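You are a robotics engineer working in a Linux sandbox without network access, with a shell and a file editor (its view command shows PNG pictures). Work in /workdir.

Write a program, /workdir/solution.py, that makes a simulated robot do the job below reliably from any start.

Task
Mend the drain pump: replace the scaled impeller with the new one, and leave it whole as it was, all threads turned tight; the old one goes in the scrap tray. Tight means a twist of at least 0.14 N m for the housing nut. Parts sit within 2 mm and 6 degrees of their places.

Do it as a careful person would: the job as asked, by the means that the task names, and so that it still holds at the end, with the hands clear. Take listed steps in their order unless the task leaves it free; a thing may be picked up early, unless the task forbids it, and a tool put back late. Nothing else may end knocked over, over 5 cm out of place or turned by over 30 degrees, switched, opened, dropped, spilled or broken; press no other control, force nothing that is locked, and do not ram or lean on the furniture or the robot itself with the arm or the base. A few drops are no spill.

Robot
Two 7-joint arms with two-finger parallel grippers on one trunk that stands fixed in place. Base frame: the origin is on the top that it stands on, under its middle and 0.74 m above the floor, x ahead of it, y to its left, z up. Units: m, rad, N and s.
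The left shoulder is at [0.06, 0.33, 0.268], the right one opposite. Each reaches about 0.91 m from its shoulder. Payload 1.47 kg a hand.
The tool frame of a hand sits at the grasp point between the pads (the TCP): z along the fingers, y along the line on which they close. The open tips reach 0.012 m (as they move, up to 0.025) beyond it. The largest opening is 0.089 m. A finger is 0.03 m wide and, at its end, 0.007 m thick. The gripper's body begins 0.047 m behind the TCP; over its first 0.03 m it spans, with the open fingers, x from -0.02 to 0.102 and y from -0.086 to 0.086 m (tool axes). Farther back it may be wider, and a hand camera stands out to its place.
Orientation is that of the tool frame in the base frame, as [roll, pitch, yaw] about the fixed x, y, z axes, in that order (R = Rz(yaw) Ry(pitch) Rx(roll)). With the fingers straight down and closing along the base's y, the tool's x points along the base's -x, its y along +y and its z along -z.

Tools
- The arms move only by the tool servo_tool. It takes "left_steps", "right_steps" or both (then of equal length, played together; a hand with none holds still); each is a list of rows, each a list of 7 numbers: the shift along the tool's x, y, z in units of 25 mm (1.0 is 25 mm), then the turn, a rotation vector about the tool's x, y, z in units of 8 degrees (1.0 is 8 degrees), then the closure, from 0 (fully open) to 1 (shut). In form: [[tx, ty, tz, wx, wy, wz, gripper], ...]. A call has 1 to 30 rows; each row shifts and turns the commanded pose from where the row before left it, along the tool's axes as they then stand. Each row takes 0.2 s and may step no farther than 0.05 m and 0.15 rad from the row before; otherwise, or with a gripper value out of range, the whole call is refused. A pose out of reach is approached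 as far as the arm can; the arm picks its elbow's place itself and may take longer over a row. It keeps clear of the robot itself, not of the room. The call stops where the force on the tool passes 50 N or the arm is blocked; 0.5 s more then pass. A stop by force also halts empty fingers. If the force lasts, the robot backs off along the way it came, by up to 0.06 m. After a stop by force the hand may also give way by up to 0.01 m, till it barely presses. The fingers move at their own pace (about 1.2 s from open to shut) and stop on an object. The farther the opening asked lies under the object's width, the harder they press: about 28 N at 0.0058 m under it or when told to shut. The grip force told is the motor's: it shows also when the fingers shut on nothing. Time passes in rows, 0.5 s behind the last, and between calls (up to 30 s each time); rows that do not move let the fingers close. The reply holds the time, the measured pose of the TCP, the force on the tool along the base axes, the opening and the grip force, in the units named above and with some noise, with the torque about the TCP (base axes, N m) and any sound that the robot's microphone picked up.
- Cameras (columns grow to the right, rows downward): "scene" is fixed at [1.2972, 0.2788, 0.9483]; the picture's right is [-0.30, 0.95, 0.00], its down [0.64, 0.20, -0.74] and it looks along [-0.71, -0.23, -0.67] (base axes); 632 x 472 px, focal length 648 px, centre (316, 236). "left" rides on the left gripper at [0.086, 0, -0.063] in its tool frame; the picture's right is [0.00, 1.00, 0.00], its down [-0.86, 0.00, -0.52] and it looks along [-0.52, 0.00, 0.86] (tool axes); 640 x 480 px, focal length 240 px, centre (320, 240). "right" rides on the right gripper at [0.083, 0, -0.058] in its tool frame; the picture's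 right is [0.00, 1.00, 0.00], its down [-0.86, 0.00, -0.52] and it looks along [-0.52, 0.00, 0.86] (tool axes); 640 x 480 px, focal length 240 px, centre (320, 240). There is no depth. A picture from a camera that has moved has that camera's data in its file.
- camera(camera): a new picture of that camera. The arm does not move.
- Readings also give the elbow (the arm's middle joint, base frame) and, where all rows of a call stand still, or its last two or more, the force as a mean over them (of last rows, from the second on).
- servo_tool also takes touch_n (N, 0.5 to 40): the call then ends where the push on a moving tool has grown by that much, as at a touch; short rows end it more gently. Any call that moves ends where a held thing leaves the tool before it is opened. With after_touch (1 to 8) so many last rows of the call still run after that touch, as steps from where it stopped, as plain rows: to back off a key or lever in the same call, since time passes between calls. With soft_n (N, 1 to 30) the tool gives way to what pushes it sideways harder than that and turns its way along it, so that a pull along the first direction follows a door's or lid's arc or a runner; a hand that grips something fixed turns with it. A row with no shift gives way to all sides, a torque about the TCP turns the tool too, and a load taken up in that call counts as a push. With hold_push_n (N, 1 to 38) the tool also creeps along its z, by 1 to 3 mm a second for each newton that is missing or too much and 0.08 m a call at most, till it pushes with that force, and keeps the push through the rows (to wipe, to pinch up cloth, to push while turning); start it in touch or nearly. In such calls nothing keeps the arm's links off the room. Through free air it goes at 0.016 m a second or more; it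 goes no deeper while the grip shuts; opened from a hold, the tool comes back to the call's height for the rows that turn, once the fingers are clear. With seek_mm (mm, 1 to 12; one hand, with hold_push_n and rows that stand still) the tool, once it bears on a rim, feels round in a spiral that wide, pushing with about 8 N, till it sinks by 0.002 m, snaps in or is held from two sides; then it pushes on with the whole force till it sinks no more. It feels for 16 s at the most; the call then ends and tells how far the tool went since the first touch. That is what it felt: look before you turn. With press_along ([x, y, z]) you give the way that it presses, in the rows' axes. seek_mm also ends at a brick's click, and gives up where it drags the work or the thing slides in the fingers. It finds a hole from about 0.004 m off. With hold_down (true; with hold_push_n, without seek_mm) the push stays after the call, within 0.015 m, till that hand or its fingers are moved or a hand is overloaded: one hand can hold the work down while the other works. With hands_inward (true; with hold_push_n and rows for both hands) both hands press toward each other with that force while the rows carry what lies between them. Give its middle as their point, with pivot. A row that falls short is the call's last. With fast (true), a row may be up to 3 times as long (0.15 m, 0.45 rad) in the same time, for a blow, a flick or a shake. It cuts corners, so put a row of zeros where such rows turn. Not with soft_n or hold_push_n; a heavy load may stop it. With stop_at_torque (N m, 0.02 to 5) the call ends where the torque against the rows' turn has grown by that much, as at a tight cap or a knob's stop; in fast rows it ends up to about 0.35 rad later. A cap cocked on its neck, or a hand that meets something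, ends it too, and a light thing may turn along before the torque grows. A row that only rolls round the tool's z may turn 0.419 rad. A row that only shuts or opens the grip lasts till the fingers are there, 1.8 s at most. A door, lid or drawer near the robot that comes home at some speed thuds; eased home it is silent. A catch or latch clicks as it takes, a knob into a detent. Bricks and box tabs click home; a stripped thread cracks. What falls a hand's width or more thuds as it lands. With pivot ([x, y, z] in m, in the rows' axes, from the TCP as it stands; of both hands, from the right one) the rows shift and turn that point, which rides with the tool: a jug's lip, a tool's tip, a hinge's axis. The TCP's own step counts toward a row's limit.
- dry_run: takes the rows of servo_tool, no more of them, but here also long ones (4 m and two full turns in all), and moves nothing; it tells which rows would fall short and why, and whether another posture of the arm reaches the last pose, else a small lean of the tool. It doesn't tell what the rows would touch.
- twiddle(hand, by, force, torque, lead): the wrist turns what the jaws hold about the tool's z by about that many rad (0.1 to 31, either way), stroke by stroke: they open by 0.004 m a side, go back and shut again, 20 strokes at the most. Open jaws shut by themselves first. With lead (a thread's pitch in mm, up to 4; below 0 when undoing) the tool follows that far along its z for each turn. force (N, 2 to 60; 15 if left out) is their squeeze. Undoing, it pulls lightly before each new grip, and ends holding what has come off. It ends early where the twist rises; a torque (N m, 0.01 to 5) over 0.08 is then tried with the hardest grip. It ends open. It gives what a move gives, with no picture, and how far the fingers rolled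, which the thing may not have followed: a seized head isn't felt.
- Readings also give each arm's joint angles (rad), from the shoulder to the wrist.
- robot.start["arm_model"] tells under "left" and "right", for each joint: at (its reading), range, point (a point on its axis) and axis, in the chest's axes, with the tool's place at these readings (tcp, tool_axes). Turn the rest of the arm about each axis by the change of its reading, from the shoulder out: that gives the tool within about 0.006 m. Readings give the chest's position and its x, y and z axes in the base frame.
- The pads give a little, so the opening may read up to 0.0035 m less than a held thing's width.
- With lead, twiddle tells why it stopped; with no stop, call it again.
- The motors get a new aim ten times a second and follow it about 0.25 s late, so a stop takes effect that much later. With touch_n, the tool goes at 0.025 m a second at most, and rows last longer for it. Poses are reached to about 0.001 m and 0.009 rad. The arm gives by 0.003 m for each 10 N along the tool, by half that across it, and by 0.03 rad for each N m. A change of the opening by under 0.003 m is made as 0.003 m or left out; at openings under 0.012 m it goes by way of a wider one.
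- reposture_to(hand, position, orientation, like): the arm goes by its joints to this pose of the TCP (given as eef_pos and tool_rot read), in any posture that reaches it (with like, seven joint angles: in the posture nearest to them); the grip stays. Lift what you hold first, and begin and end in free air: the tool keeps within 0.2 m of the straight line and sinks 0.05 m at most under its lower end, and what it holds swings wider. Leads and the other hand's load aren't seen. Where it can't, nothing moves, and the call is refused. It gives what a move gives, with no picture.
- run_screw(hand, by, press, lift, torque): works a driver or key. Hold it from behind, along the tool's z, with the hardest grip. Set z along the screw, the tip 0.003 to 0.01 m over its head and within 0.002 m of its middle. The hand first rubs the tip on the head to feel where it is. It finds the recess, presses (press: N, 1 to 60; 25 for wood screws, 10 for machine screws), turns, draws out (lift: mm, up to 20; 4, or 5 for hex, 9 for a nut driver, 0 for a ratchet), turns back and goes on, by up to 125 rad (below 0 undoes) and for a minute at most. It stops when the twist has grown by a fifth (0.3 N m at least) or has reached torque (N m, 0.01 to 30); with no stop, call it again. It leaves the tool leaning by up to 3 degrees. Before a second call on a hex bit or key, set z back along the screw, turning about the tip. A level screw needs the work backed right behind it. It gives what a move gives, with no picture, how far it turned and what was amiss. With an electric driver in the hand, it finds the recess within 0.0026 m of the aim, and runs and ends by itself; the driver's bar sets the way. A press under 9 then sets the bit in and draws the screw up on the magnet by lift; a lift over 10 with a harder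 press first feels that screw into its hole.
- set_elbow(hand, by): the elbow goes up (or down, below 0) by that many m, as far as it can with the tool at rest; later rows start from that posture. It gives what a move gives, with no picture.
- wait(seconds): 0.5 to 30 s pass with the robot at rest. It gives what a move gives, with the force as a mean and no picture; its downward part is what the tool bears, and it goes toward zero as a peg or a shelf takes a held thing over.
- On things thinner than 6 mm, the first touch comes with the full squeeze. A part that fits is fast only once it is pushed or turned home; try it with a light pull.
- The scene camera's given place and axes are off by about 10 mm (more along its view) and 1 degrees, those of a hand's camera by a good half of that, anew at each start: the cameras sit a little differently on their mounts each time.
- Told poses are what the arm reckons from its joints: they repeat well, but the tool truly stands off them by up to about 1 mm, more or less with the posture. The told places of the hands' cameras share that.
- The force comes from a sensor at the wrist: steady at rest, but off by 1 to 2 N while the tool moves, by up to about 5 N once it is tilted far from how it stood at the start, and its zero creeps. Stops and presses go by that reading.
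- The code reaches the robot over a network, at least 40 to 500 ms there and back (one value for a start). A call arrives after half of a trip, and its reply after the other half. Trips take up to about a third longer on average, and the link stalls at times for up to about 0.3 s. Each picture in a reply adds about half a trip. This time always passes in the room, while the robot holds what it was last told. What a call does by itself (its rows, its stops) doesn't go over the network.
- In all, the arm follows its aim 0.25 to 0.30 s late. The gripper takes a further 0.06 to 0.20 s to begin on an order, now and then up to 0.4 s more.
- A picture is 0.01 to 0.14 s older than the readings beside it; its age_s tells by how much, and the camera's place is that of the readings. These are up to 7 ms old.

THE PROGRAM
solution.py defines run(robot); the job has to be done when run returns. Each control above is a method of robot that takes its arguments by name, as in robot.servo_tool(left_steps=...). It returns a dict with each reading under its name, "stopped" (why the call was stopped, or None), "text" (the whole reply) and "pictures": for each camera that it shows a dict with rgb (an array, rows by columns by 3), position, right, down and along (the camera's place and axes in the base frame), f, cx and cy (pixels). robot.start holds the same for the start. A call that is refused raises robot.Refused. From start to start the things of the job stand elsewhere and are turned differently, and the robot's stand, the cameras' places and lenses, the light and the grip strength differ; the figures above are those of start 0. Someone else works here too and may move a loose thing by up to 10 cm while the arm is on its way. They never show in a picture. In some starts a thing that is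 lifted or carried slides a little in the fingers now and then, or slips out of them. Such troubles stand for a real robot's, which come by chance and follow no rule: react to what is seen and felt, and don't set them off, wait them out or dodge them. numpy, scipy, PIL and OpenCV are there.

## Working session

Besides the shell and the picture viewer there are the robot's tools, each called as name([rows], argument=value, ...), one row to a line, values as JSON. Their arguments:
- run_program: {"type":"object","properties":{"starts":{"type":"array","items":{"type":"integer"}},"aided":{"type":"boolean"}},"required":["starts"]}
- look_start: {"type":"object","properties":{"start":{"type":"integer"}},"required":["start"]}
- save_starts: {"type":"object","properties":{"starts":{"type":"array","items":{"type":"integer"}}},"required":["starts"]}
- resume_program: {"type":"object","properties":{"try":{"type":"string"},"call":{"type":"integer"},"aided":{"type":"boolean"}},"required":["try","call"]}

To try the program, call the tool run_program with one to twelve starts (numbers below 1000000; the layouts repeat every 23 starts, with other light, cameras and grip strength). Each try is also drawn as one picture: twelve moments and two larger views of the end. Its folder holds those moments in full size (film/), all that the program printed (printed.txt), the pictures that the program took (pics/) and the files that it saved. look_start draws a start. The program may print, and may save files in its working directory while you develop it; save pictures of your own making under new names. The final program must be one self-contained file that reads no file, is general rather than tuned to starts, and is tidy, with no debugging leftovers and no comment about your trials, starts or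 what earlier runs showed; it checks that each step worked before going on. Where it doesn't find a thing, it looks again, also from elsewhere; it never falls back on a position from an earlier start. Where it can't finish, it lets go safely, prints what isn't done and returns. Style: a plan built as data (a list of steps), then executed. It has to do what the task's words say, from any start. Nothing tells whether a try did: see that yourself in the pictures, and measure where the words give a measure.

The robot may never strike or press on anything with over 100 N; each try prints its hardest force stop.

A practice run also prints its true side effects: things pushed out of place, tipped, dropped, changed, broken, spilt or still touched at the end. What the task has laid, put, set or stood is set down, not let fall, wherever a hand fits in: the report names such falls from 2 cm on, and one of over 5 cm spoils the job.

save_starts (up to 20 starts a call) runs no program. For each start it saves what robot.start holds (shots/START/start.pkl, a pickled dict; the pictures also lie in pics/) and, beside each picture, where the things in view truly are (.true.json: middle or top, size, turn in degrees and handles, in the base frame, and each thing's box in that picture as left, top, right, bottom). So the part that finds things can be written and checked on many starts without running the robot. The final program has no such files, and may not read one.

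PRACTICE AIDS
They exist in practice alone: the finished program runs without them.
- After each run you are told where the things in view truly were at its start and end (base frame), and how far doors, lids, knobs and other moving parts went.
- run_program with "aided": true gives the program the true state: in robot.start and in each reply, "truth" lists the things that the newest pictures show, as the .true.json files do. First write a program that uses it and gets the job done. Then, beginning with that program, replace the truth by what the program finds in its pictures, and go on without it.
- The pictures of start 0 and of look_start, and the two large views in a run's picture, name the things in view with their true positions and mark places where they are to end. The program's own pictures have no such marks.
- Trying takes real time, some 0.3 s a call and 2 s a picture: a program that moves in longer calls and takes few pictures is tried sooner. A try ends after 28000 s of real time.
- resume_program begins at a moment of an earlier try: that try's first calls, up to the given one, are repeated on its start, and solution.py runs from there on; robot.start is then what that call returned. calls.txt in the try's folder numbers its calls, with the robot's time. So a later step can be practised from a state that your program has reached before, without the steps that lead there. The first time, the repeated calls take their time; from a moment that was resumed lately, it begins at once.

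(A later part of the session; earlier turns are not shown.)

```bash
cd /workdir && sed -n 1,380p src/d_job.py
```

```text
# ---------------------------------------------------------------------------- the job

HOVER = 0.055                 # of an empty hand over a part
LOW = 0.02                    # of a held part over the table
OVER_GUIDE = 0.013            # of a held part over the studs or the shaft
UPRIGHT = (0.0,)
ANY_TILT = tuple(np.radians([0, -10, 10, -20, 20]))
CROSS_TILTS = tuple(np.radians([-33, -25, -17, -10, 0, 15, 30, 44, 52, 60, 68]))
SWEEPS = ((-1.5, -0.7, 0.1, 0.75, 1.3), (-1.1, -0.3, 0.45, 1.05, 1.45))
FIRM_STEPS = 5                # the twist wavers as the fingers slide over a nut's flats, so it is read this often
ATTEMPTS = 12


def neck_poses(kind, foot, axis, yaws, tilts):
    """Poses of the tool, with their costs, in which the fingers are round the neck of a part."""
    align = Rotation.from_rotvec(np.arccos(axis[2]) * heading(azimuth(axis) + np.pi / 2)).as_matrix()
    poses = []
    for tilt, yaw in product(tilts, yaws):
        axes, slant = align @ pointing_down(yaw, tilt), abs(np.sin(tilt))
        poses.append((foot + (kind.pinch + FINGER_WIDTH / 2 * slant) * axis - FINGERTIP * axes[:, 2], axes, 4 * slant))
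    return poses


def cross_poses(part, yaws, most=180):
    """Poses in which the fingers' lower corners are round the drum of a toppled part that stands out most.

    Only those count from which tilting the tool leaves the part leaning by so many degrees at most.
    """
    radius, level = max(((radius, (bottom + top) / 2) for radius, bottom, top in part.drums),
                        key=lambda drum: 2 * drum[0] + drum[1] * part.axis[2])
    handle = part.foot + level * part.axis
    depth = min(handle[2] - lowest(part.foot, part.axis, part.drums) - 0.0025, 1.2 * radius)
    poses = []
    for tilt, yaw in product(CROSS_TILTS, yaws):
        axes, inset = pointing_down(yaw, tilt), depth / (np.cos(tilt) + abs(np.sin(tilt)))
        tips = handle + axes @ (np.sign(tilt) * (FINGER_WIDTH / 2 - inset), (part.middle - handle) @ axes[:, 1], inset)
        last_tilt, lean = righting(part.axis @ axes)
        skew = abs(part.axis @ axes[:, 1] * (part.axis @ heading(yaw)))
        if np.degrees(lean) <= most:
            poses.append((tips - FINGERTIP * axes[:, 2], axes, 3 * lean + 12 * skew + (abs(tilt) + abs(last_tilt)) / 2))
    return poses


def rescue_ways(part):
    """Openings of the jaws, each with its poses, for taking up a fallen part; the first one stands it up."""
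    kind, ways = part.kind, []
    if part.lean < 0.8 or kind is HOUSING:
        ways += [(kind.opening, neck_poses(kind, part.foot, part.axis, YAWS, ANY_TILT))]
    if kind is not HOUSING:
        yaws = azimuth(part.axis) + np.array(YAWS)
        across = yaws if abs(part.axis[2]) > 0.97 else yaws[::12]
        ways += [(2 * kind.radius + 0.012, cross_poses(part, across, kind.steady)),
                 (2 * kind.radius + 0.012, cross_poses(part, across)),
                 (np.hypot(2 * kind.radius, kind.height) + 0.008, cross_poses(part, yaws))]
    return ways


class Job:
    """The steps of the job. Each one starts from the known state, so it can be tried again."""

    def __init__(self, robot):
        self.room, link = Room(), Link(robot)
        self.arms = self.room.arms = [Arm(name, link, self.room) for name in ("left", "right")]
        self.worker = None
        self.views = []
        self.parts = {}
        self.kept_free = {}

    @property
    def hands(self):
        return self.worker, self.room.other(self.worker)

    def use(self, arm):
        self.room.other(arm).park()
        return arm

    # finding out how things stand

    def sweep(self, bearings):
        """Take pictures of the table with each hand in turn, from high above it."""
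        arms = sorted(self.arms, key=lambda arm: arm.side * arm.point[1])
        shoulders = {arm: np.clip(arm.joints[0], -1.6, 1.4) for arm in arms}
        for arm in arms:
            arm.travel([arm.raised(shoulders[arm], -0.7)])
        for arm in arms:
            for bearing in bearings:
                arm.travel([arm.raised(shoulders[arm], bearing)])
                self.views.append(arm.look())
            arm.travel([arm.raised(shoulders[arm], -0.7)])

    def read_views(self):
        """Map the table and what stands on it from the sweeps' pictures; gives the new impeller's foot."""
        table = map_table(self.views)
        if self.room.pump is None:
            middle, bearing, score = spot_pump(self.views, table)
            if score < 1.0:
                raise Trouble("the pump is not in sight")
            pump = Thing("pump", middle, ((PUMP_RADIUS, 0.0, 0.112),), bearing + np.pi)
        else:
            pump = self.room.pump
        elsewhere = on_table(table) & (distance_map(pump.foot) > 0.09)
        tray, tray_sure = peak(tray_score(self.views) * elsewhere)
        impeller, impeller_sure = peak(impeller_score(self.views) * elsewhere)
        others = [POLE_FOOT, Thing("scrap tray", tray, ((0.06, 0.0, 0.0),)), *(arm.base for arm in self.arms)]
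        leaflet = spot_leaflet(table, pump, others)
        first_sweep = len(self.views) <= 2 * len(SWEEPS[0])
        if tray_sure < 1.5 or leaflet is None or (impeller_sure < 1.0 and first_sweep):
            raise Trouble("the scrap tray, the leaflet or the new impeller is not in plain sight")
        self.room.table, self.room.pump, self.room.leaflet = table, pump, leaflet
        self.room.tray = Box("scrap tray", tray, size=TRAY_SIZE, hollow=True)
        return impeller

    def survey(self):
        """Map the table from the pictures so far, or else from more of them; gives the new impeller's foot."""
        if self.views:
            with suppress(Trouble):
                return self.read_views()
        self.sweep(SWEEPS[bool(self.views)])
        return self.read_views()

    def look_at(self, point, height, arms, earlier=()):
        """A view of a point from above, from another side than the earlier ones; None where no arm gets there."""
        poses, eyes = [], []
        for rise, yaw, slant in product((0.0, 0.04, 0.08), YAWS, (0.0, 0.055)):
            tool = at_height(point, height + rise) + (slant - 0.045) * heading(yaw)
            likeness = ramp(min([np.pi] + [abs(wrap(yaw - view.yaw)) for view in earlier]), 2.0, 0.0)
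            poses.append((tool, pointing_down(yaw), 30 * (rise + slant) + 5 * likeness))
            eyes.append(tool + 0.085 * heading(yaw) + 0.06 * UP)
        seen = self.room.in_sight(point, np.array(eyes), self.room.things(closely=True))
        poses = [(tool, axes, cost + 8 * (not clear)) for (tool, axes, cost), clear in zip(poses, seen)]
        for arm in arms:
            postures = arm.postures(poses, arm.opening, self.room.things(), backs=(), least=0.015)
            with suppress(NoWay):
                if postures:
                    self.use(arm).travel(postures)
                    return arm.look()
        return None

    def calibrate_on_pump(self, arm):
        pump, views = self.room.pump, []
        for height in (0.2, 0.165, 0.165, 0.19, 0.17, 0.18):
            view = self.look_at(pump.foot + 0.12 * UP, height, [arm], views)
            views += [view] if view else []
            fit = len(views) >= 4 and calibrate(views, pump.foot, pump.yaw, 0.02)
            if fit:
                arm.mount[:], pump.foot, pump.yaw = fit
                arm.tint = housing_tint(views, pump.foot)
                return
        raise Trouble(f"the {arm.name} hand has no good view of the nuts")

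    def measure(self):
        """Choose the working arm, set both cameras right and list the parts."""
        pump = self.room.pump
        grips = nut_seats(pump.foot, pump.yaw) + (NUT.pinch + FINGERTIP) * UP

        def fitness(arm):
            turning_room = min(arm.turning_room(grip)[1] for grip in grips)
            shoulder_room = float(self.room.clearance(arm.pivots[1], []))
            return min(turning_room, 1.2) + 4 * min(shoulder_room, 0.16) - abs(apart(arm.base.foot, pump.foot) - 0.4)

        self.worker = max(self.arms, key=fitness)
        for arm in self.hands[::-1]:
            if arm.tint is None:
                self.calibrate_on_pump(arm)
        self.list_parts(self.survey())
        self.find_tray()

    def list_parts(self, new_impeller):
        pump = self.room.pump

        def add(name, kind, colour, locator, place, yaw=0.0):
            home = at_height(place, kind.seat)
            self.parts[name] = Part(name, home, kind.drums, yaw, UP, colour, kind, locator, home, yaw)
            return self.parts[name]

        for name, seat in zip(NUTS, nut_seats(pump.foot, pump.yaw)):
            add(name, NUT, View.golden, locate_nut, seat)
        add("scaled impeller", IMPELLER, View.mottled, locate_scaled, pump.foot)
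        new = add("new impeller", IMPELLER, View.plain, locate_impeller, pump.foot, pump.yaw + np.pi / 6)
        new.foot, new.place = new_impeller, "table"
        housing = add("housing", HOUSING, View.plain, locate_housing, pump.foot, pump.yaw)
        housing.grip_yaws = [yaw for yaw in np.radians([0, 120, -120])
                             if self.grips(self.worker, housing, yaws=[housing.yaw + yaw])]
        self.room.parts, self.room.pump_body = list(self.parts.values()), pump_body(pump.foot, pump.yaw)
        for part, takers in ((housing, [self.worker]), (new, self.arms)):
            for spot in islice(self.free_spots(part, takers), 1):
                self.kept_free[part.kind] = Thing("spot", spot, ((max(part.radius, 0.04), 0.0, 0.0),))

    def lookouts(self, point):
        """Points to look at: the given one from two sides, and then ever farther ones all over the table."""
        spots = GRID[::36, ::36][self.room.table[::36, ::36] > 0]
        return [at_height(point, 0.0)] * 2 + list(spots[np.argsort(distance_map(point, spots))])

    def find_tray(self):
        tray, views = self.room.tray, []
        for point in self.lookouts(tray.foot):
            view = self.look_at(point + 0.03 * UP, 0.2, self.hands, views[-1:])
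            found = view and locate_tray(view, Area(point, 0.15))
            views += [view] if view else []
            if found:
                tray.foot, tray.yaw = found
                return
        raise DeadEnd("the scrap tray cannot be found")

    def locate(self, view, part, reach, yaw=None):
        """Measure exactly where an upright part stands. True if it is within reach of where it was."""
        twins = [each.foot for each in self.room.things([part]) if each.colour is part.colour]
        found = part.locator(view, Area(part.foot, reach, twins, yaw))
        if found:
            part.foot, part.yaw = found
        return bool(found)

    def sighting(self, views, part, near):
        return Sighting(views, part, near, self.room.things([part], closely=True) + [arm.base for arm in self.arms])

    def spot(self, views, part, area):
        """The likeliest place for a part's middle on the table or on the pump, or None."""
        inland, pump = self.room.inland(), self.room.pump.foot

        def bearing(points):
            cells = np.moveaxis(points[..., :2] - GRID[0, 0, :2], -1, 0) / CELL
            low = (ndimage.map_coordinates(inland, cells, order=0) > 0.006 + points[..., 2]) & (points[..., 2] < 0.03)
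            open_air = self.room.clearance(points, [arm.base for arm in self.arms]) > 0
            return (low | (distance_map(pump, points) < 0.06 + part.radius)) & open_air

        others = self.room.things([part], closely=True) + [arm.base for arm in self.arms]
        middle, score = spot_part(views, part, others, area, bearing)
        return middle if score > 0.3 else None

    def inspect(self, part, guess):
        """Look at a place from three sides. True if the part is there; its pose is then noted."""
        views = []
        for _ in range(3):
            view = self.look_at(guess, 0.11 + guess[2], self.hands, views)
            views += [view] if view else []
            guess = self.spot(views, part, Area(at_height(guess, 0.0), 0.05)) if views else None
            if guess is None:
                return False
        sighting = self.sighting(views, part, guess)
        foot, axis = sighting.pose(self.room.levels_under(part, guess))
        if sighting.match(foot, axis) < 0.6 or self.room.clearance(foot + part.kind.height / 2 * axis, []) < -0.01:
            return False
        part.foot, part.axis, part.place = foot, axis, "fallen"
        floor = self.room.floor_under(part.middle)
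        on_stud = part.home + THREAD_LENGTH * UP
        if lowest(foot, axis, part.drums) < floor + 0.006:
            self.settle(part, floor, views[-1])
        elif part.kind is NUT and np.linalg.norm(part.middle - on_stud - NUT.height / 2 * UP) < 0.003:
            part.foot, part.axis, part.place, part.turned = on_stud, UP, "pump", THREAD_TURN
        return True

    def settle(self, part, floor, view):
        """Bring the pose of a part that touches the floor under it in line with how it can lie there."""
        middle, rest = part.middle, min(np.radians(part.kind.rests), key=lambda rest: abs(rest - part.lean))
        clear = self.room.clearance(middle, self.room.things([part], closely=True)) > part.radius + 0.006
        if abs(rest - part.lean) < (0.27 if rest > 1 or clear else 0.07) and not 0 < rest < 1:
            part.axis = leaning(azimuth(part.axis), rest)
        part.foot = middle - part.kind.height / 2 * part.axis
        part.foot[2] += floor - lowest(part.foot, part.axis, part.drums)
        if part.lean == 0 and floor == 0 and self.locate(view, part, 0.006):
            part.place = "table"

    def search(self, part):
        """Find a part that is not where it should be, wherever it lies and however."""
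        part.place, views, points = "lost", [], self.lookouts(part.foot)
        for count in (8, len(points)):
            checked = []
            for point in points[:count]:
                view = self.look_at(point + 0.01 * UP, 0.2, self.hands, views[-1:])
                guess = self.spot([view], part, Area(point, 0.25, checked)) if view else None
                views += [view] if view else []
                if guess is not None:
                    if self.inspect(part, guess):
                        return
                    checked.append(guess)
        raise DeadEnd(f"the {part.name} cannot be found")

    # picking up and setting down

    def grips(self, arm, part, foot=None, yaws=None, tilts=UPRIGHT):
        """The postures, best first, in which an arm's fingers are round an upright part's neck."""
        foot = part.foot if foot is None else foot
        yaws = part.yaw + np.array(part.grip_yaws) if yaws is None else yaws
        things = self.room.things(but=[part, self.room.pump if foot[2] > 0.03 else None])
        return arm.postures(neck_poses(part.kind, foot, UP, yaws, tilts), part.kind.opening, things)

    def grasp(self, arm, part, grip, widths):
        """From before a part, go in round it and shut the jaws on it. A loose part that is missed is lost."""
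        touched = arm.move(grip.point, touch_n=6)
        place, part.place = part.place, "pump" if part.place == "pump" else "lost"
        if touched and np.linalg.norm(grip.point - arm.point) > 0.003:
            raise Trouble(f"the fingers met something on their way to the {part.name}")
        arm.play(arm.jaws(0.0))
        if not widths[0] - 0.003 < arm.width < widths[1] + 0.003:
            raise Trouble(f"the {part.name} is not between the fingers")
        part.place = place

    def note_hold(self, arm, part):
        """Note how a gripped part sits in the jaws, which centre it between them."""
        middle, axis = (part.middle - arm.point) @ arm.axes * (1, 0, 1), part.axis @ arm.axes
        arm.hold = Hold(part, middle - part.kind.height / 2 * axis, axis, part.yaw - yaw_of(arm.axes),
                        arm.width, exact=part.place != "fallen")
        part.place = "hand"
        self.room.fit_pump()

    def lift(self, arm, part):
        """Take the gripped part off what bears it."""
        place = part.place
        rise = {"pump": part.kind.guide + OVER_GUIDE - part.foot[2], "table": LOW}.get(place, 0.035)
        self.note_hold(arm, part)
        if arm.back(rise, touch_n=20):
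            part.place = place if place == "pump" else "lost"
            arm.release()
            raise Trouble(f"the {part.name} is stuck")

    def pick(self, arm, part, grips):
        """Pick an upright part off the pump or, after a last look, off the table."""
        self.use(arm).play(arm.jaws(part.kind.opening))
        grip = arm.travel(grips, HOVER)
        if part.place == "table":
            if not self.locate(arm.look(), part, 0.015, part.yaw):
                part.place = "lost"
                raise Trouble(f"the {part.name} is not where it was")
            grip.point = neck_poses(part.kind, part.foot, UP, [yaw_of(grip.axes)], [tilt_of(grip.axes)])[0][0]
            arm.move(grip.backed(HOVER))
        self.grasp(arm, part, grip, [part.kind.neck] * 2)
        self.lift(arm, part)

    def rescue_grips(self, part, ways, margins=(0.002, -0.003)):
        """Arms, each with an opening and postures, that can take up a part as it has fallen; the best first."""
        things = self.room.things([part], closely=True)
        for least, (opening, poses), arm in product(margins, ways, self.hands):
            grips = arm.postures(poses, opening, things, (0.025, HOVER), least)
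            if grips:
                yield arm, opening, grips

    def rescue(self, part):
        """Take up a fallen part and set it on a free spot, as near to upright as one grip allows."""
        for arm, opening, grips in self.rescue_grips(part, rescue_ways(part)):
            try:
                self.use(arm).play(arm.jaws(opening))
                self.grasp(arm, part, arm.travel(grips, HOVER), (0.013, opening - 0.006))
            except NoWay:
                arm.back_out()
                continue
            self.lift(arm, part)
            self.lay_down(arm, self.worker)
            return
        neighbours = [each for each in self.room.parts if each.place == "table"
                      and apart(each.foot, part.foot) < each.radius + part.radius + 0.05]
        if not neighbours:
            part.place = "lost"
            raise Trouble(f"the {part.name} cannot be reached where it lies")
        self.take(self.worker, min(neighbours, key=lambda each: apart(each.foot, part.foot)))
        self.lay_down(self.worker)

    def recover(self, part):
        """Get a part that has gone astray to stand on the table again."""
        for _ in range(6):
            if part.place == "lost":
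                self.search(part)
            if part.place != "fallen":
                return
            self.rescue(part)
        raise Trouble(f"the {part.name} does not stand up")

    def take(self, arm, part):
        """Get a part upright into an arm's jaws, by way of a free spot where it cannot be had so."""
        for holder in self.arms:
            hold = holder.hold
            if hold and not (holder is arm and hold.part is part and hold.exact and abs(hold.axis[0]) < 0.05):
                self.lay_down(holder, arm)
        self.recover(part)
        if part.place != "hand" and not self.grips(arm, part):
            options = [(each, self.grips(each, part, tilts=ANY_TILT)) for each in (arm, self.room.other(arm))]
            options = [(each, grips) for each, grips in options if grips]
            if options:
                helper, grips = min(options, key=lambda option: round(abs(tilt_of(option[1][0].axes)), 2))
                self.pick(helper, part, grips)
                self.lay_down(helper, arm)
```

```bash
cd /workdir && sed -n 381,710p src/d_job.py
```

```text
            elif part.place == "table":
                part.place = "fallen"
                self.rescue(part)
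                self.recover(part)
        if part.place != "hand":
            grips = self.grips(arm, part)
            if not grips:
                raise Trouble(f"the {part.name} is out of reach")
            self.pick(arm, part, grips)

    def free_spots(self, part, takers):
        """Bare spots, the open ones near a part's home first, where all the takers have room to grip it."""
        inland = self.room.inland()
        space = ndimage.distance_transform_edt((self.room.table > 1.5) | (inland == 0)) * CELL
        for thing in self.room.things():
            space = np.minimum(space, distance_map(thing.foot) - thing.radius)
        needed = max(part.drums[0][0] + 0.008, 0.033)
        cost = distance_map(part.home) + 0.1 * ramp(space, needed + 0.012, needed)
        cost += 0.3 * ramp(GRID[..., 0], 0.1, -0.05) + 0.15 * ramp(inland, 0.18, 0.05) + 0.2 * ramp(inland, 0.06, 0.04)
        for kind, kept in self.kept_free.items():
            cost += 2.0 * (kind is not part.kind) * (distance_map(kept.foot) < kept.radius + needed)
        free = (space > needed) & (inland > 0.04) & (np.indices(space.shape) % 3 == 0).all(0)
        offered, headroom = [], self.room.clearance(GRID[free] + 0.15 * UP, [arm.base for arm in self.arms])
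        for spot in GRID[free][np.argsort(cost[free] + 0.3 * ramp(headroom, 0.2, 0.06))]:
            in_range = all(0.2 < apart(spot, arm.base.foot) < 0.66 and abs(arm.bearing(spot)) < 2.0 for arm in takers)
            if in_range and all(apart(spot, other) > 0.03 for other in offered):
                choices = ({round(yaw_of(grip.axes), 2) for grip in self.grips(arm, part, spot, YAWS[::2])}
                           for arm in takers)
                if all(len(yaws) >= 5 for yaws in choices):
                    offered.append(spot)
                    yield spot

    def placings(self, arm, spot, yaws, tilt=None):
        """The postures, best first, in which the held part comes to rest on a spot, as upright as can be."""
        hold, poses = arm.hold, []
        for yaw in yaws:
            axes = pointing_down(yaw, righting(hold.axis)[0] if tilt is None else tilt)
            foot, axis = axes @ hold.foot, axes @ hold.axis
            fingers = FINGERTIP * axes[2, 2] - FINGER_WIDTH / 2 * abs(axes[2, 0])
            bottom = min(lowest(foot, axis, hold.part.drums), fingers)
            poses.append((spot - at_height(foot, bottom), axes, 0.0))
        things = self.room.things(but=[self.room.pump]) if spot[2] > 0.03 else self.room.things() + self.room.pump_body
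        return arm.postures(poses, hold.width + 0.012, things)

    def can_be_stood(self, part, spot, axis):
        """True if a part that is let go on a spot with its axis so stands, or topples so that it can be stood up."""
        if axis[2] > np.cos(np.radians(part.kind.steady + 5)):
            return True
        axis = leaning(azimuth(axis), np.radians(part.kind.rests[1]))
        lying = replace(part, foot=spot - lowest(spot, axis, part.drums) * UP, axis=axis)
        return any(self.rescue_grips(lying, rescue_ways(lying)[:1], [0.008]))

    def lay_down(self, arm, *takers):
        """Set what an arm holds on a free spot, from where it and the takers can pick it up."""
        hold, part = arm.hold, arm.hold.part
        choices = (righting(hold.axis)[0], True), (0.0, True), (0.0, False)
        for (tilt, choosy), spot in product(choices, islice(self.free_spots(part, {arm, *takers}), 12)):
            yaws = [yaw for yaw in YAWS
                    if not choosy or self.can_be_stood(part, spot, pointing_down(yaw, tilt) @ hold.axis)]
            goals = self.placings(arm, spot, yaws, tilt)
            if goals:
                break
        else:
            raise Trouble(f"there is no free spot for the {part.name}")
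        if self.lower(arm, self.carry(arm, goals, LOW)) > 0.011:
            self.room.strays.append(Thing("something", spot, ((0.03, 0.0, 0.03),)))
            raise Trouble(f"something is in the way under the {part.name}")
        self.let_go(arm, "table", 0.0)

    def carry(self, arm, goals, back):
        """Bring the held part to some way before one of the postures; gives that posture's point."""
        self.use(arm)
        for goal, bend in product(goals[:16], (0.0, 1.0, 2.0)):
            if arm.skim(goal, back, bend):
                return goal.point
        return arm.travel(goals, back).point

    def lower(self, arm, point, gently=0.012, beyond=0.007):
        """Come down until the held part touches something; gives how far above the point that was."""
        rows = arm.line(point + gently * UP, pace=0.005)
        rows += [arm.row(shift=-0.0012 * UP @ arm.aim[1])] * round((gently + beyond) / 0.0012)
        arm.play(rows + arm.still(), touch_n=3.5)
        return arm.point[2] - point[2]

    def let_go(self, arm, place, level):
        """Open the jaws and back off; look whether the part has stayed as it was set."""
        hold, part = arm.hold, arm.hold.part
        part.foot, part.axis = at_height(arm.point + arm.axes @ hold.foot, level), UP
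        part.yaw, part.place = yaw_of(arm.axes) + hold.yaw, place if hold.exact else "lost"
        self.room.fit_pump()
        arm.release()
        arm.back(HOVER)
        if not hold.exact:
            return
        view = arm.look()
        if self.sighting([view], part, part.middle).match(part.foot, UP) < 0.4 and not self.locate(view, part, 0.003):
            part.place = "lost"
            raise Trouble(f"the {part.name} has not stayed where it was set")

    def insert(self, part, goals, depth, slack):
        """Lower the held part onto its stud, studs or shaft, feeling round for them if it bears on a tip."""
        arm = self.worker
        point = self.carry(arm, goals, depth + OVER_GUIDE)
        self.lower(arm, point, depth + 0.005, 0.005)
        for turn in (0.0, 0.03, -0.06) if part.kind is HOUSING else (0.0,):
            if arm.point[2] > point[2] + slack:
                if turn:
                    arm.play(arm.roll(turn) + arm.still())
                arm.play(arm.still(), hold_push_n=8, seek_mm=4)
        if not -0.004 < arm.point[2] - point[2] < slack:
            arm.move(at_height(arm.point, max(point[2] + depth, arm.point[2]) + OVER_GUIDE))
            self.lay_down(arm)
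            raise Trouble(f"the {part.name} did not go on")

    # the steps

    def lay_aside(self, part):
        if part.place != "table":
            self.take(self.worker, part)
            self.lay_down(self.worker)

    def tray_spot(self, arm, part):
        """A spot on the tray's floor where an arm can lay a part, and the tool's tilt for it; or None."""
        middle = at_height(self.room.tray.foot, TRAY_FLOOR)
        outward = unit((middle - arm.base.foot) * (1, 1, 0))
        for tilt, shift in product(ANY_TILT, (0.0, 0.01, -0.01)):
            if self.grips(arm, part, middle + shift * outward, YAWS, [tilt]):
                return middle + shift * outward, tilt
        return None

    def lies_in_tray(self, part):
        """Look for the tray; true if a part lies on its floor."""
        self.find_tray()
        return self.room.floor_under(part.middle) > 0 and lowest(part.foot, part.axis, part.drums) < TRAY_FLOOR + 0.006

    def scrap(self, part):
        if part.place == "lost":
            self.search(part)
        if part.place != "hand" and self.lies_in_tray(part):
            part.place = "tray"
            return
        arm = next((arm for arm in self.hands if self.tray_spot(arm, part)), None)
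        if arm is None:
            raise Trouble("the scrap tray is out of reach")
        self.take(arm, part)
        spot, tilt = self.tray_spot(arm, part) or (at_height(self.room.tray.foot, TRAY_FLOOR), 0.0)
        if self.lower(arm, self.carry(arm, self.placings(arm, spot, YAWS, tilt), TRAY_SIZE[2] + 0.005)) > 0.011:
            self.lay_down(arm)
            raise Trouble(f"something is in the way under the {part.name}")
        self.let_go(arm, "tray", TRAY_FLOOR)
        if not self.lies_in_tray(part):
            part.place = "lost"
            raise Trouble("the scrap tray is not where it was")

    def seat(self, part):
        """Lower the new impeller onto its shaft, or the housing onto its studs."""
        arm = self.worker
        self.take(arm, part)
        turns = np.arange(6) * np.pi / 3 if part.kind is IMPELLER else np.zeros(1)
        goals = self.placings(arm, part.home, part.home_yaw + turns - arm.hold.yaw)
        if not goals:
            self.lay_down(arm)
            raise Trouble(f"the {part.name} cannot be seated as it is held")
        self.insert(part, goals, part.kind.guide - part.kind.seat, 0.002)
        self.let_go(arm, "pump", part.kind.seat)
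        self.kept_free.pop(part.kind, None)
        if part.kind is IMPELLER:
            self.true_up(arm, part)

    def true_up(self, arm, impeller):
        """From over the seated impeller, turn it on its shaft until its vanes stand as the old one's did."""
        for _ in range(3):
            seen = self.locate(arm.look(), impeller, 0.003)
            turn = wrap(impeller.home_yaw - impeller.yaw, np.pi / 3)
            if not seen or abs(turn) < 0.04:
                return
            if not arm.back(-HOVER, touch_n=6):
                arm.play(arm.jaws(0.0))
                arm.play(arm.roll(turn) + arm.still())
                arm.release()
            arm.back(HOVER)

    def turning_place(self, nut):
        posture, span = self.worker.turning_room(nut.home + (NUT.pinch + FINGERTIP) * UP)
        if posture is None:
            raise Trouble(f"there is no room to turn the {nut.name}")
        return posture, span

    def regrip(self, nut, posture, roll):
        """With open jaws round a nut on its stud, roll to so far from a posture; then shut them."""
        arm = self.worker
        yaw = yaw_of(posture.axes)
        rows = arm.jaws(NUT.opening) + arm.line(posture.point, pointing_down(yaw_of(arm.aim[1])))
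        arm.play(rows + arm.roll(roll - wrap(yaw_of(arm.aim[1]) - yaw)) + [arm.row()])
        rest = arm.twist
        arm.play(arm.jaws(0.0))
        if abs(arm.width - NUT.neck) > 0.0035:
            raise Trouble(f"the {nut.name} is not between the fingers")
        return rest

    def reach_nut(self, nut, posture):
        arm = self.use(self.worker)
        arm.play(arm.jaws(NUT.opening))
        arm.travel([posture], 0.035)
        if arm.move(posture.point, touch_n=6):
            raise Trouble(f"the fingers met something on their way down to the {nut.name}")

    def stroke(self, nut, angle, pace=ROLL_ROW, **guards):
        """Turn the gripped nut, leading it along its thread. True where a guard ended the turn."""
        arm = self.worker
        wrist, yaw = arm.joints[6], yaw_of(arm.axes)
        lead = [arm.row(shift=(0, 0, -angle * PITCH / (2 * np.pi)))]
        stopped = arm.play(lead + arm.roll(angle, pace) + arm.still(), **guards)
        roughly = arm.side * (wrist - arm.joints[6])
        nut.turned += roughly + wrap(yaw_of(arm.axes) - yaw - roughly)
        return stopped

    def unscrew(self, nut):
        if nut.place != "pump":
            return
        arm = self.worker
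        posture, span = self.turning_place(nut)
        self.reach_nut(nut, posture)
        for _ in range(int(1.6 * THREAD_TURN / (2 * span)) + 1):
            self.regrip(nut, posture, -span)
            self.stroke(nut, 2 * span)
            if nut.turned > THREAD_TURN - 2 and not arm.shift(0.005 * UP, pace=0.0008, touch_n=4):
                nut.foot = nut.home + (THREAD_LENGTH + 0.005) * UP
                self.lift(arm, nut)
                return
        raise Trouble(f"the {nut.name} does not come off")

    def start_nut(self, nut, posture, span):
        """Set a nut on its stud, down to where the thread begins, and turn it in."""
        arm = self.worker
        self.take(arm, nut)
        start = nut.home + THREAD_LENGTH * UP
        goal = replace(posture, point=start - posture.axes @ arm.hold.foot)
        self.insert(nut, [goal], NUT.guide - start[2], 0.003)
        arm.hold, nut.place, nut.foot, nut.turned = None, "pump", nut.home, THREAD_TURN
        self.stroke(nut, -span)

    def tighten(self, nut, posture):
        """Turn a seated nut on in small steps; gives in how many of them it took more than a tight twist."""
        rest, twists = self.regrip(nut, posture, 0.4), []
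        while len(twists) < 7 or (len(twists) < 16 and max(twists) > 0.04):
            self.stroke(nut, -0.05)
            twists.append(self.worker.twist - rest)
        return sum(twist > TIGHT + 0.01 for twist in twists)

    def screw_on(self, nut):
        self.recover(nut)
        posture, span = self.turning_place(nut)
        if nut.place == "pump":
            self.reach_nut(nut, posture)
        else:
            self.start_nut(nut, posture, span)
        firm = 0
        for _ in range(int(1.6 * THREAD_TURN / (2 * span)) + 5):
            self.regrip(nut, posture, span)
            if nut.turned > 5:
                stopped = self.stroke(nut, -min(2 * span, nut.turned - 3), stop_at_torque=0.12)
            else:
                stopped = self.stroke(nut, -2 * span, 0.1, stop_at_torque=0.08)
            firm += self.tighten(nut, posture) if stopped else 0
            if firm >= FIRM_STEPS:
                break
        if not firm:
            raise Trouble(f"the {nut.name} does not come tight")
        self.worker.release()
        self.worker.shift(0.04 * UP)

    def withdraw(self):
        for arm in self.arms:
            arm.park()

    # when a step goes wrong

    def attempt(self, step, *arguments):
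        """Run a step, again after trouble. True once it has worked."""
        for arm in self.arms:
            arm.tried.clear()
        for tries in range(ATTEMPTS):
            try:
                for arm in self.arms if tries else ():
                    arm.back_out()
                step(self, *arguments)
                return True
            except Trouble as trouble:
                print(f"  {trouble}")
            except DeadEnd as end:
                print(f"  {end}")
                break
        return False

    def give_up(self):
        for arm in self.arms:
            arm.back_out()
            if arm.hold:
                self.lay_down(arm)
        self.withdraw()


NUTS = ("first nut", "second nut", "third nut")
PLAN = [
    ("survey the table", Job.survey),
    ("measure the pump", Job.measure),
    *[step for nut in NUTS for step in ((f"unscrew the {nut}", Job.unscrew, nut),
                                        (f"lay the {nut} aside", Job.lay_aside, nut))],
    ("lift the housing off and lay it aside", Job.lay_aside, "housing"),
    ("put the scaled impeller in the scrap tray", Job.scrap, "scaled impeller"),
    ("set the new impeller on the shaft", Job.seat, "new impeller"),
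    ("set the housing on the studs", Job.seat, "housing"),
    *[(f"screw the {nut} on tight", Job.screw_on, nut) for nut in NUTS],
    ("take the hands away", Job.withdraw),
]


def run(robot):
    job = Job(robot)
    for done, (title, step, *names) in enumerate(PLAN):
        print(title)
        if not job.attempt(step, *(job.parts[name] for name in names)):
            job.attempt(Job.give_up)
            print("Not done: " + "; ".join(title for title, *_ in PLAN[done:]))
            return
    print("The pump is mended.")
```

```bash
cd /workdir && sed -n 128,172p src/b_vision.py; cat scratch/rep40.py; cat scratch/ed.py; cat scratch/mockall.sh; ls runs | tail -20
```

```text
                           np.atleast_2d(pixels[..., 1]), cv2.INTER_LINEAR)
        return values.reshape(points.shape[:-1] + image.shape[2:])


# ---------------------------------------------------------------------------- finding things from afar

def map_table(views):
    """How many views show bare table at each cell of the grid."""
    votes = sum(view.sample(view.table, GRID) for view in views)
    against = sum(view.sample(view.floor, GRID) for view in views)
    labels, _ = ndimage.label(opened((votes > 0.5) & (blur(votes, 2) > blur(against, 2)), 3))
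    support = np.bincount(labels.ravel(), weights=(votes * (labels > 0)).ravel())
    return votes * (labels == np.argmax(support)) * (labels > 0)


def on_table(table):
    """The cells within the table's outline, whatever stands on them."""
    outline = np.zeros(table.shape, np.uint8)
    cells = cv2.findNonZero((table > 0).astype(np.uint8))
    if cells is not None:
        cv2.fillConvexPoly(outline, cv2.convexHull(cells), 1)
    return outline > 0


def spot_pump(views, table):
    """The pump shows as three brass blobs on a circle. Gives its middle, a nut's bearing, a score."""
    blobs = 0
    for view in views:
        brass = view.sample(view.brass, GRID + 0.088 * UP)
        blobs = blobs + np.clip(ring_mean(brass, 0.009) - ring_mean(brass, 0.03, 0.02), 0, 1)
    blobs = blur(blobs, 1.0)
    covered = on_table(table) & (ring_mean(table > 0, 0.04) < 0.3)
    best = None, 0.0, 0.0
    for bearing in np.radians(np.arange(0, 120, 4)):
        shifts = np.rint(STUD_CIRCLE / CELL * heading(bearing + np.radians([0, 120, 240]))).astype(int)
        threefold = np.prod([np.roll(blobs, -shift[:2], (0, 1)) for shift in shifts], 0)
        middle, score = peak(np.cbrt(threefold) * covered)
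        if score > best[2]:
            best = middle, bearing, score
    return best


def tray_score(views):
    return sum(ramp(ring_mean(view.sample(view.red, GRID + 0.018 * UP), 0.06), 0.3, 1.0) for view in views)

import sys,re,os; sys.path.insert(0,'/workdir')
import harness, numpy as np
run=sys.argv[1]; upto=int(sys.argv[2])
names=[re.search(r'over seat (\D+) \d',l).group(1) for l in open(f'/workdir/runs/{run}/log.txt') if 'DROP over seat' in l]
def hook(M,r):
    low=M.Job.lower
    def lower(job,arm,point,gently=0.012,beyond=0.007):
        part=arm.hold.part
        if beyond==0.005 and part.name in names:
            names.remove(part.name); o=r.old[r.k+1][2]
            arm.move(np.array(o[arm.name+'_eef_pos']))
            hold=arm.hold; arm.hold=None; arm.play(arm.jaws(hold.width+0.006)+arm.still())
            part.foot,part.yaw,part.place=M.at_height(arm.point,0.0),M.yaw_of(arm.axes)+hold.yaw,'lost'
            raise M.Trouble('forced slip')
        return low(job,arm,point,gently,beyond)
    M.Job.lower=lower
    lv=M.Room.levels_under
    def l2(s,*a): v=lv(s,*a); print('   levels',np.round(v,3),a[1]); return v
    M.Room.levels_under=l2
    rg=M.Job.rescue_grips
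    def r2(s,part,ways,*m):
        for w in rg(s,part,ways,*m):
            if not m: print('   way',w[0].name,round(w[1],3),len(w[2]),w[2][0].point,w[2][0].axes[:,2])
            yield w
    M.Job.rescue_grips=r2
os.makedirs('/tmp/rep',exist_ok=True)
M,r=harness.drive(None,replay=f'/workdir/runs/{run}/log.pkl',upto=upto,out='/tmp/rep',hook=hook)
def edit(path,*pairs):
    path='/workdir/'+path; s=open(path).read()
    for p in pairs:
        if len(p)==2:
            assert p[0] in s,p[0]; s=s.replace(*p)
        else:
            i=s.index(p[0]); j=s.index(p[1],i); s=s[:i]+p[2]+s[j:]
    open(path,'w').write(s)
cd /workdir
(timeout 560 python3 scratch/mock.py 0 1 2 3 4 5 6 7 8 9 10 11 > scratch/m1.txt 2>&1 & timeout 560 python3 scratch/mock.py 12 13 14 15 16 17 18 19 20 21 22 > scratch/m2.txt 2>&1; wait); cat scratch/m1.txt scratch/m2.txt | grep -v '^    \|\^^' | uniq -c | cut -c6-${1:-330}
035_start419
035_start421
035_start424
035_start425
035_start427
035_start428
035_start429
035_start431
036_start427
037_start427
038_start427
039_start427
040_start427
040_start484
040_start486
040_start488
040_start489
040_start491
040_start498
040_start504
```

```bash
cd /workdir && cat scratch/rp.py; cat harness.py | head -150
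```

```text
import sys,glob,json; sys.path.insert(0,'/workdir')
import numpy as np; from PIL import Image
import main as M
def load(run):
    out=[]
    for f in sorted(glob.glob(f'/workdir/runs/{run}/pics/*_*.png')):
        n,h=f.split('/')[-1][:-4].split('_')
        if int(n)==0 or h=='scene': continue
        p=json.load(open(f[:-3]+'json')); p['rgb']=np.array(Image.open(f).convert('RGB')); p['n']=int(n); p['hand']=h; out.append(p)
    return out
"""development harness: records calls, compares locators with the truth, replays a recording"""
import sys,os,pickle,time,traceback,builtins,importlib.util
import numpy as np
np.set_printoptions(precision=4,suppress=True,linewidth=250)
def load(path):
    out=[]
    with open(path,'rb') as f:
        while True:
            try: out.append(pickle.load(f))
            except EOFError: return out
class Done(Exception): pass
class Rec:
    class Refused(Exception): pass
    def __init__(s,robot,replay=None,upto=0,out='.'):
        s.robot=robot; s.old=replay; s.upto=upto; s.n=0; s.k=0; s.job=None
        s.start=replay[0] if replay else robot.start; s.last=s.start; s.truth=s.start.get('truth'); s.title=''
        s.f=open(out+'/log.pkl','wb') if robot else None; s.txt=open(out+'/log.txt','w',buffering=1)
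        s.dump(s.start); s.meddle=None
    def dump(s,x):
        if s.f: pickle.dump(x,s.f); s.f.flush()
    def note(s,*a): s.txt.write(' '.join(map(str,a))+'\n')
    def __getattr__(s,tool):
        def call(**kw):
            s.k+=1
            if s.old and s.n<s.upto:
                if s.k>=len(s.old): raise Done()
                t,k,o=s.old[s.k]
                if t!=tool: s.note('REPLAY MISMATCH',s.k,t,tool); raise Done('mismatch at %d: %s vs %s'%(s.n,t,tool))
            elif s.robot is None: raise Done()
            else:
                try: o=s.meddle(tool,kw) if s.meddle else getattr(s.robot,tool)(**kw)
                except s.robot.Refused as e: o=str(e)
            s.dump((tool,kw,o))
            if isinstance(o,str): s.note('REFUSED',tool,{k:np.round(v,3).tolist() for k,v in kw.items() if k in('position','like')},o); raise s.Refused(o)
            s.n+=1
            if 'left_eef_pos' in o: s.last=o
            if o.get('truth') is not None: s.truth=o['truth']
            s.line(tool,kw,o); return o
        return call
    def line(s,tool,kw,o):
        if tool=='camera': s.note(s.n,'camera',kw['camera']); return
        h=kw.get('hand') or ('left' if 'left_steps' in kw else 'right'); rows=kw.get(h+'_steps')
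        g={k:v for k,v in kw.items() if k in('touch_n','stop_at_torque','hold_push_n','seek_mm')}
        if 'seek_mm' in kw: s.note('  SEEK',[l for l in o['text'].split('\n') if not l.startswith(('left_','right_','chest','time'))])
        d=''
        if rows: r=np.array(rows); d=f"{len(rows)}r dz{r[:,2].sum()*25:.1f} roll{np.radians(r[:,5].sum()*8):.2f} g{r[-1,6]:.2f}"
        elif 'like' in kw: d='like'+str(np.round(kw['like'],2).tolist())
        ex={k:v for k,v in o.items() if not k.startswith(('left','right','chest','stop')) and k not in('text','truth','pictures','time_s','stopped')}
        s.note(s.n,f"t{o['time_s']:.0f}",h[0],tool[:5],d,g or '','p',o[h+'_eef_pos'],'q',np.round(o[h+'_joint angles'],2).tolist(),'F',o[h+'_contact_force'],'Tz',o[h+'_torque'][2],'w',o[h+'_gripper_width'],o[h+'_finger_force'],(o['stopped'] or '').split('; the comm')[0].replace('stopped in ','!').replace(f' ({h} hand)','')[:70],ex or '',s.held(h))
    def true(s,name,near):
        key={'housing':'pump housing'}.get(name,'housing nut' if 'nut' in name else name); c=[]
        for t in s.truth or []:
            if t['name']==key and 'centre' in t:
                yaw=np.radians(t['yaw']); p=np.array(t['centre'],float)
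                if key=='pump housing': yaw-=np.pi/2; p[:2]-=0.006*np.array([np.cos(yaw),np.sin(yaw)])
                p[2]-={'pump housing':.025,'housing nut':.0145}.get(key,.013)
                c.append((p,yaw,t['tilt']))
        return min(c,key=lambda x:np.linalg.norm(x[0]-near)) if c else None
    def held(s,h):
        if not s.job: return ''
        a=s.job.arms[h=='right']
        if not a.hold: return ''
        from scipy.spatial.transform import Rotation
        p=np.array(s.last[h+'_eef_pos']); R=Rotation.from_euler('xyz',s.last[h+'_tool_rot']).as_matrix()
        t=s.true(a.hold.part.name,p)
        if t is None: return ''
        h=a.hold.part.kind.height/2; return f"HELD {np.round((R.T@(t[0]+[0,0,h]-p)-a.hold.foot-h*a.hold.axis)*1e3,1).tolist()} tilt {t[2]}"
def drive(robot,assist=False,replay=None,upto=0,out='.',hook=None):
    spec=importlib.util.spec_from_file_location('main','/workdir/main.py'); M=importlib.util.module_from_spec(spec); sys.modules['main']=M; spec.loader.exec_module(M)
    if robot: open(out+'/main_used.py','w').write(open('/workdir/main.py').read())
    r=Rec(robot,load(replay) if replay else None,upto,out)
    init=M.Job.__init__
    def i2(self,rb): init(self,rb); r.job=self
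    M.Job.__init__=i2
    def pr(*a):
        t=' '.join(map(str,a)); r.note('##',t)
        if t.startswith(' ') or t[0].isupper(): builtins.print(f"[{r.n} t{r.last['time_s']:.0f} {r.title}]",t)
        else: r.title=t
    M.print=pr
    loc=M.Job.locate
    def l2(self,view,part,reach,yaw=None):
        foot=part.foot.copy(); ok=loc(self,view,part,reach,yaw); f=(part.foot,part.yaw) if ok else None; t=r.true(part.name,foot)
        if t is None: r.note('  LOC',part.name,reach,f); return ok
        per={'housing':2*np.pi,'new impeller':np.pi/3}.get(part.name)
        inside=M.apart(t[0],foot)<reach
        e=None if f is None else (np.round((f[0]-t[0])*1e3,1).tolist(),round(float(np.degrees(M.wrap(f[1]-t[1],per))),1) if per else '')
        bad=(f is None and inside) or (f is not None and (M.apart(f[0],t[0])>(0.005 if 'scaled' in part.name else 0.002) or (part.name=='housing' and abs(e[1])>1.5)))
        r.note('  LOC',part.name,part.place,reach,'err',e,'off',np.round((t[0]-foot)*1e3,1).tolist(),'tilt',t[2],'MISS' if bad else '')
        return ok
    M.Job.locate=l2
    mt=M.Sighting.match
    def m2(self,*a): v=mt(self,*a); r.note('  MATCH %.2f'%v,self.kind.radius,self.near); return v
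    M.Sighting.match=m2
    ins=M.Job.inspect
    def n2(self,part,guess):
        ok=ins(self,part,guess); t=r.true(part.name,guess); mid=t and t[0]+part.kind.height/2*M.UP
        if ok: M.print('  ~found',part.name,part.place,'lean %.0f'%np.degrees(part.lean),'true',t and t[2],'at',((part.middle-self.room.pump.foot)*1e3).round().astype(int).tolist(),'err',t and ((part.middle-mid)*1e3).round(1).tolist())
        else: M.print('  ~not at',guess.round(3),'true',t and (mid,t[2]))
        return ok
    M.Job.inspect=n2
    sk=M.Arm.skim
    def s2(self,*a): v=sk(self,*a); r.note('  SKIM',v); return v
    M.Arm.skim=s2
    cal=M.calibrate
    def c2(*a):
        f=cal(*a); t=r.true('housing',a[1]); r.note('  CAL',f,t); return f
    M.calibrate=c2
    if hook: hook(M,r)
    t0=time.process_time()
    try: M.run(r)
    except Done as e: builtins.print('replay ended',e)
    except Exception: builtins.print(traceback.format_exc()[-1500:]); r.note(traceback.format_exc())
    builtins.print('end t',r.last['time_s'],'calls',r.n,'cpu',round(time.process_time()-t0))
    return M,r
```

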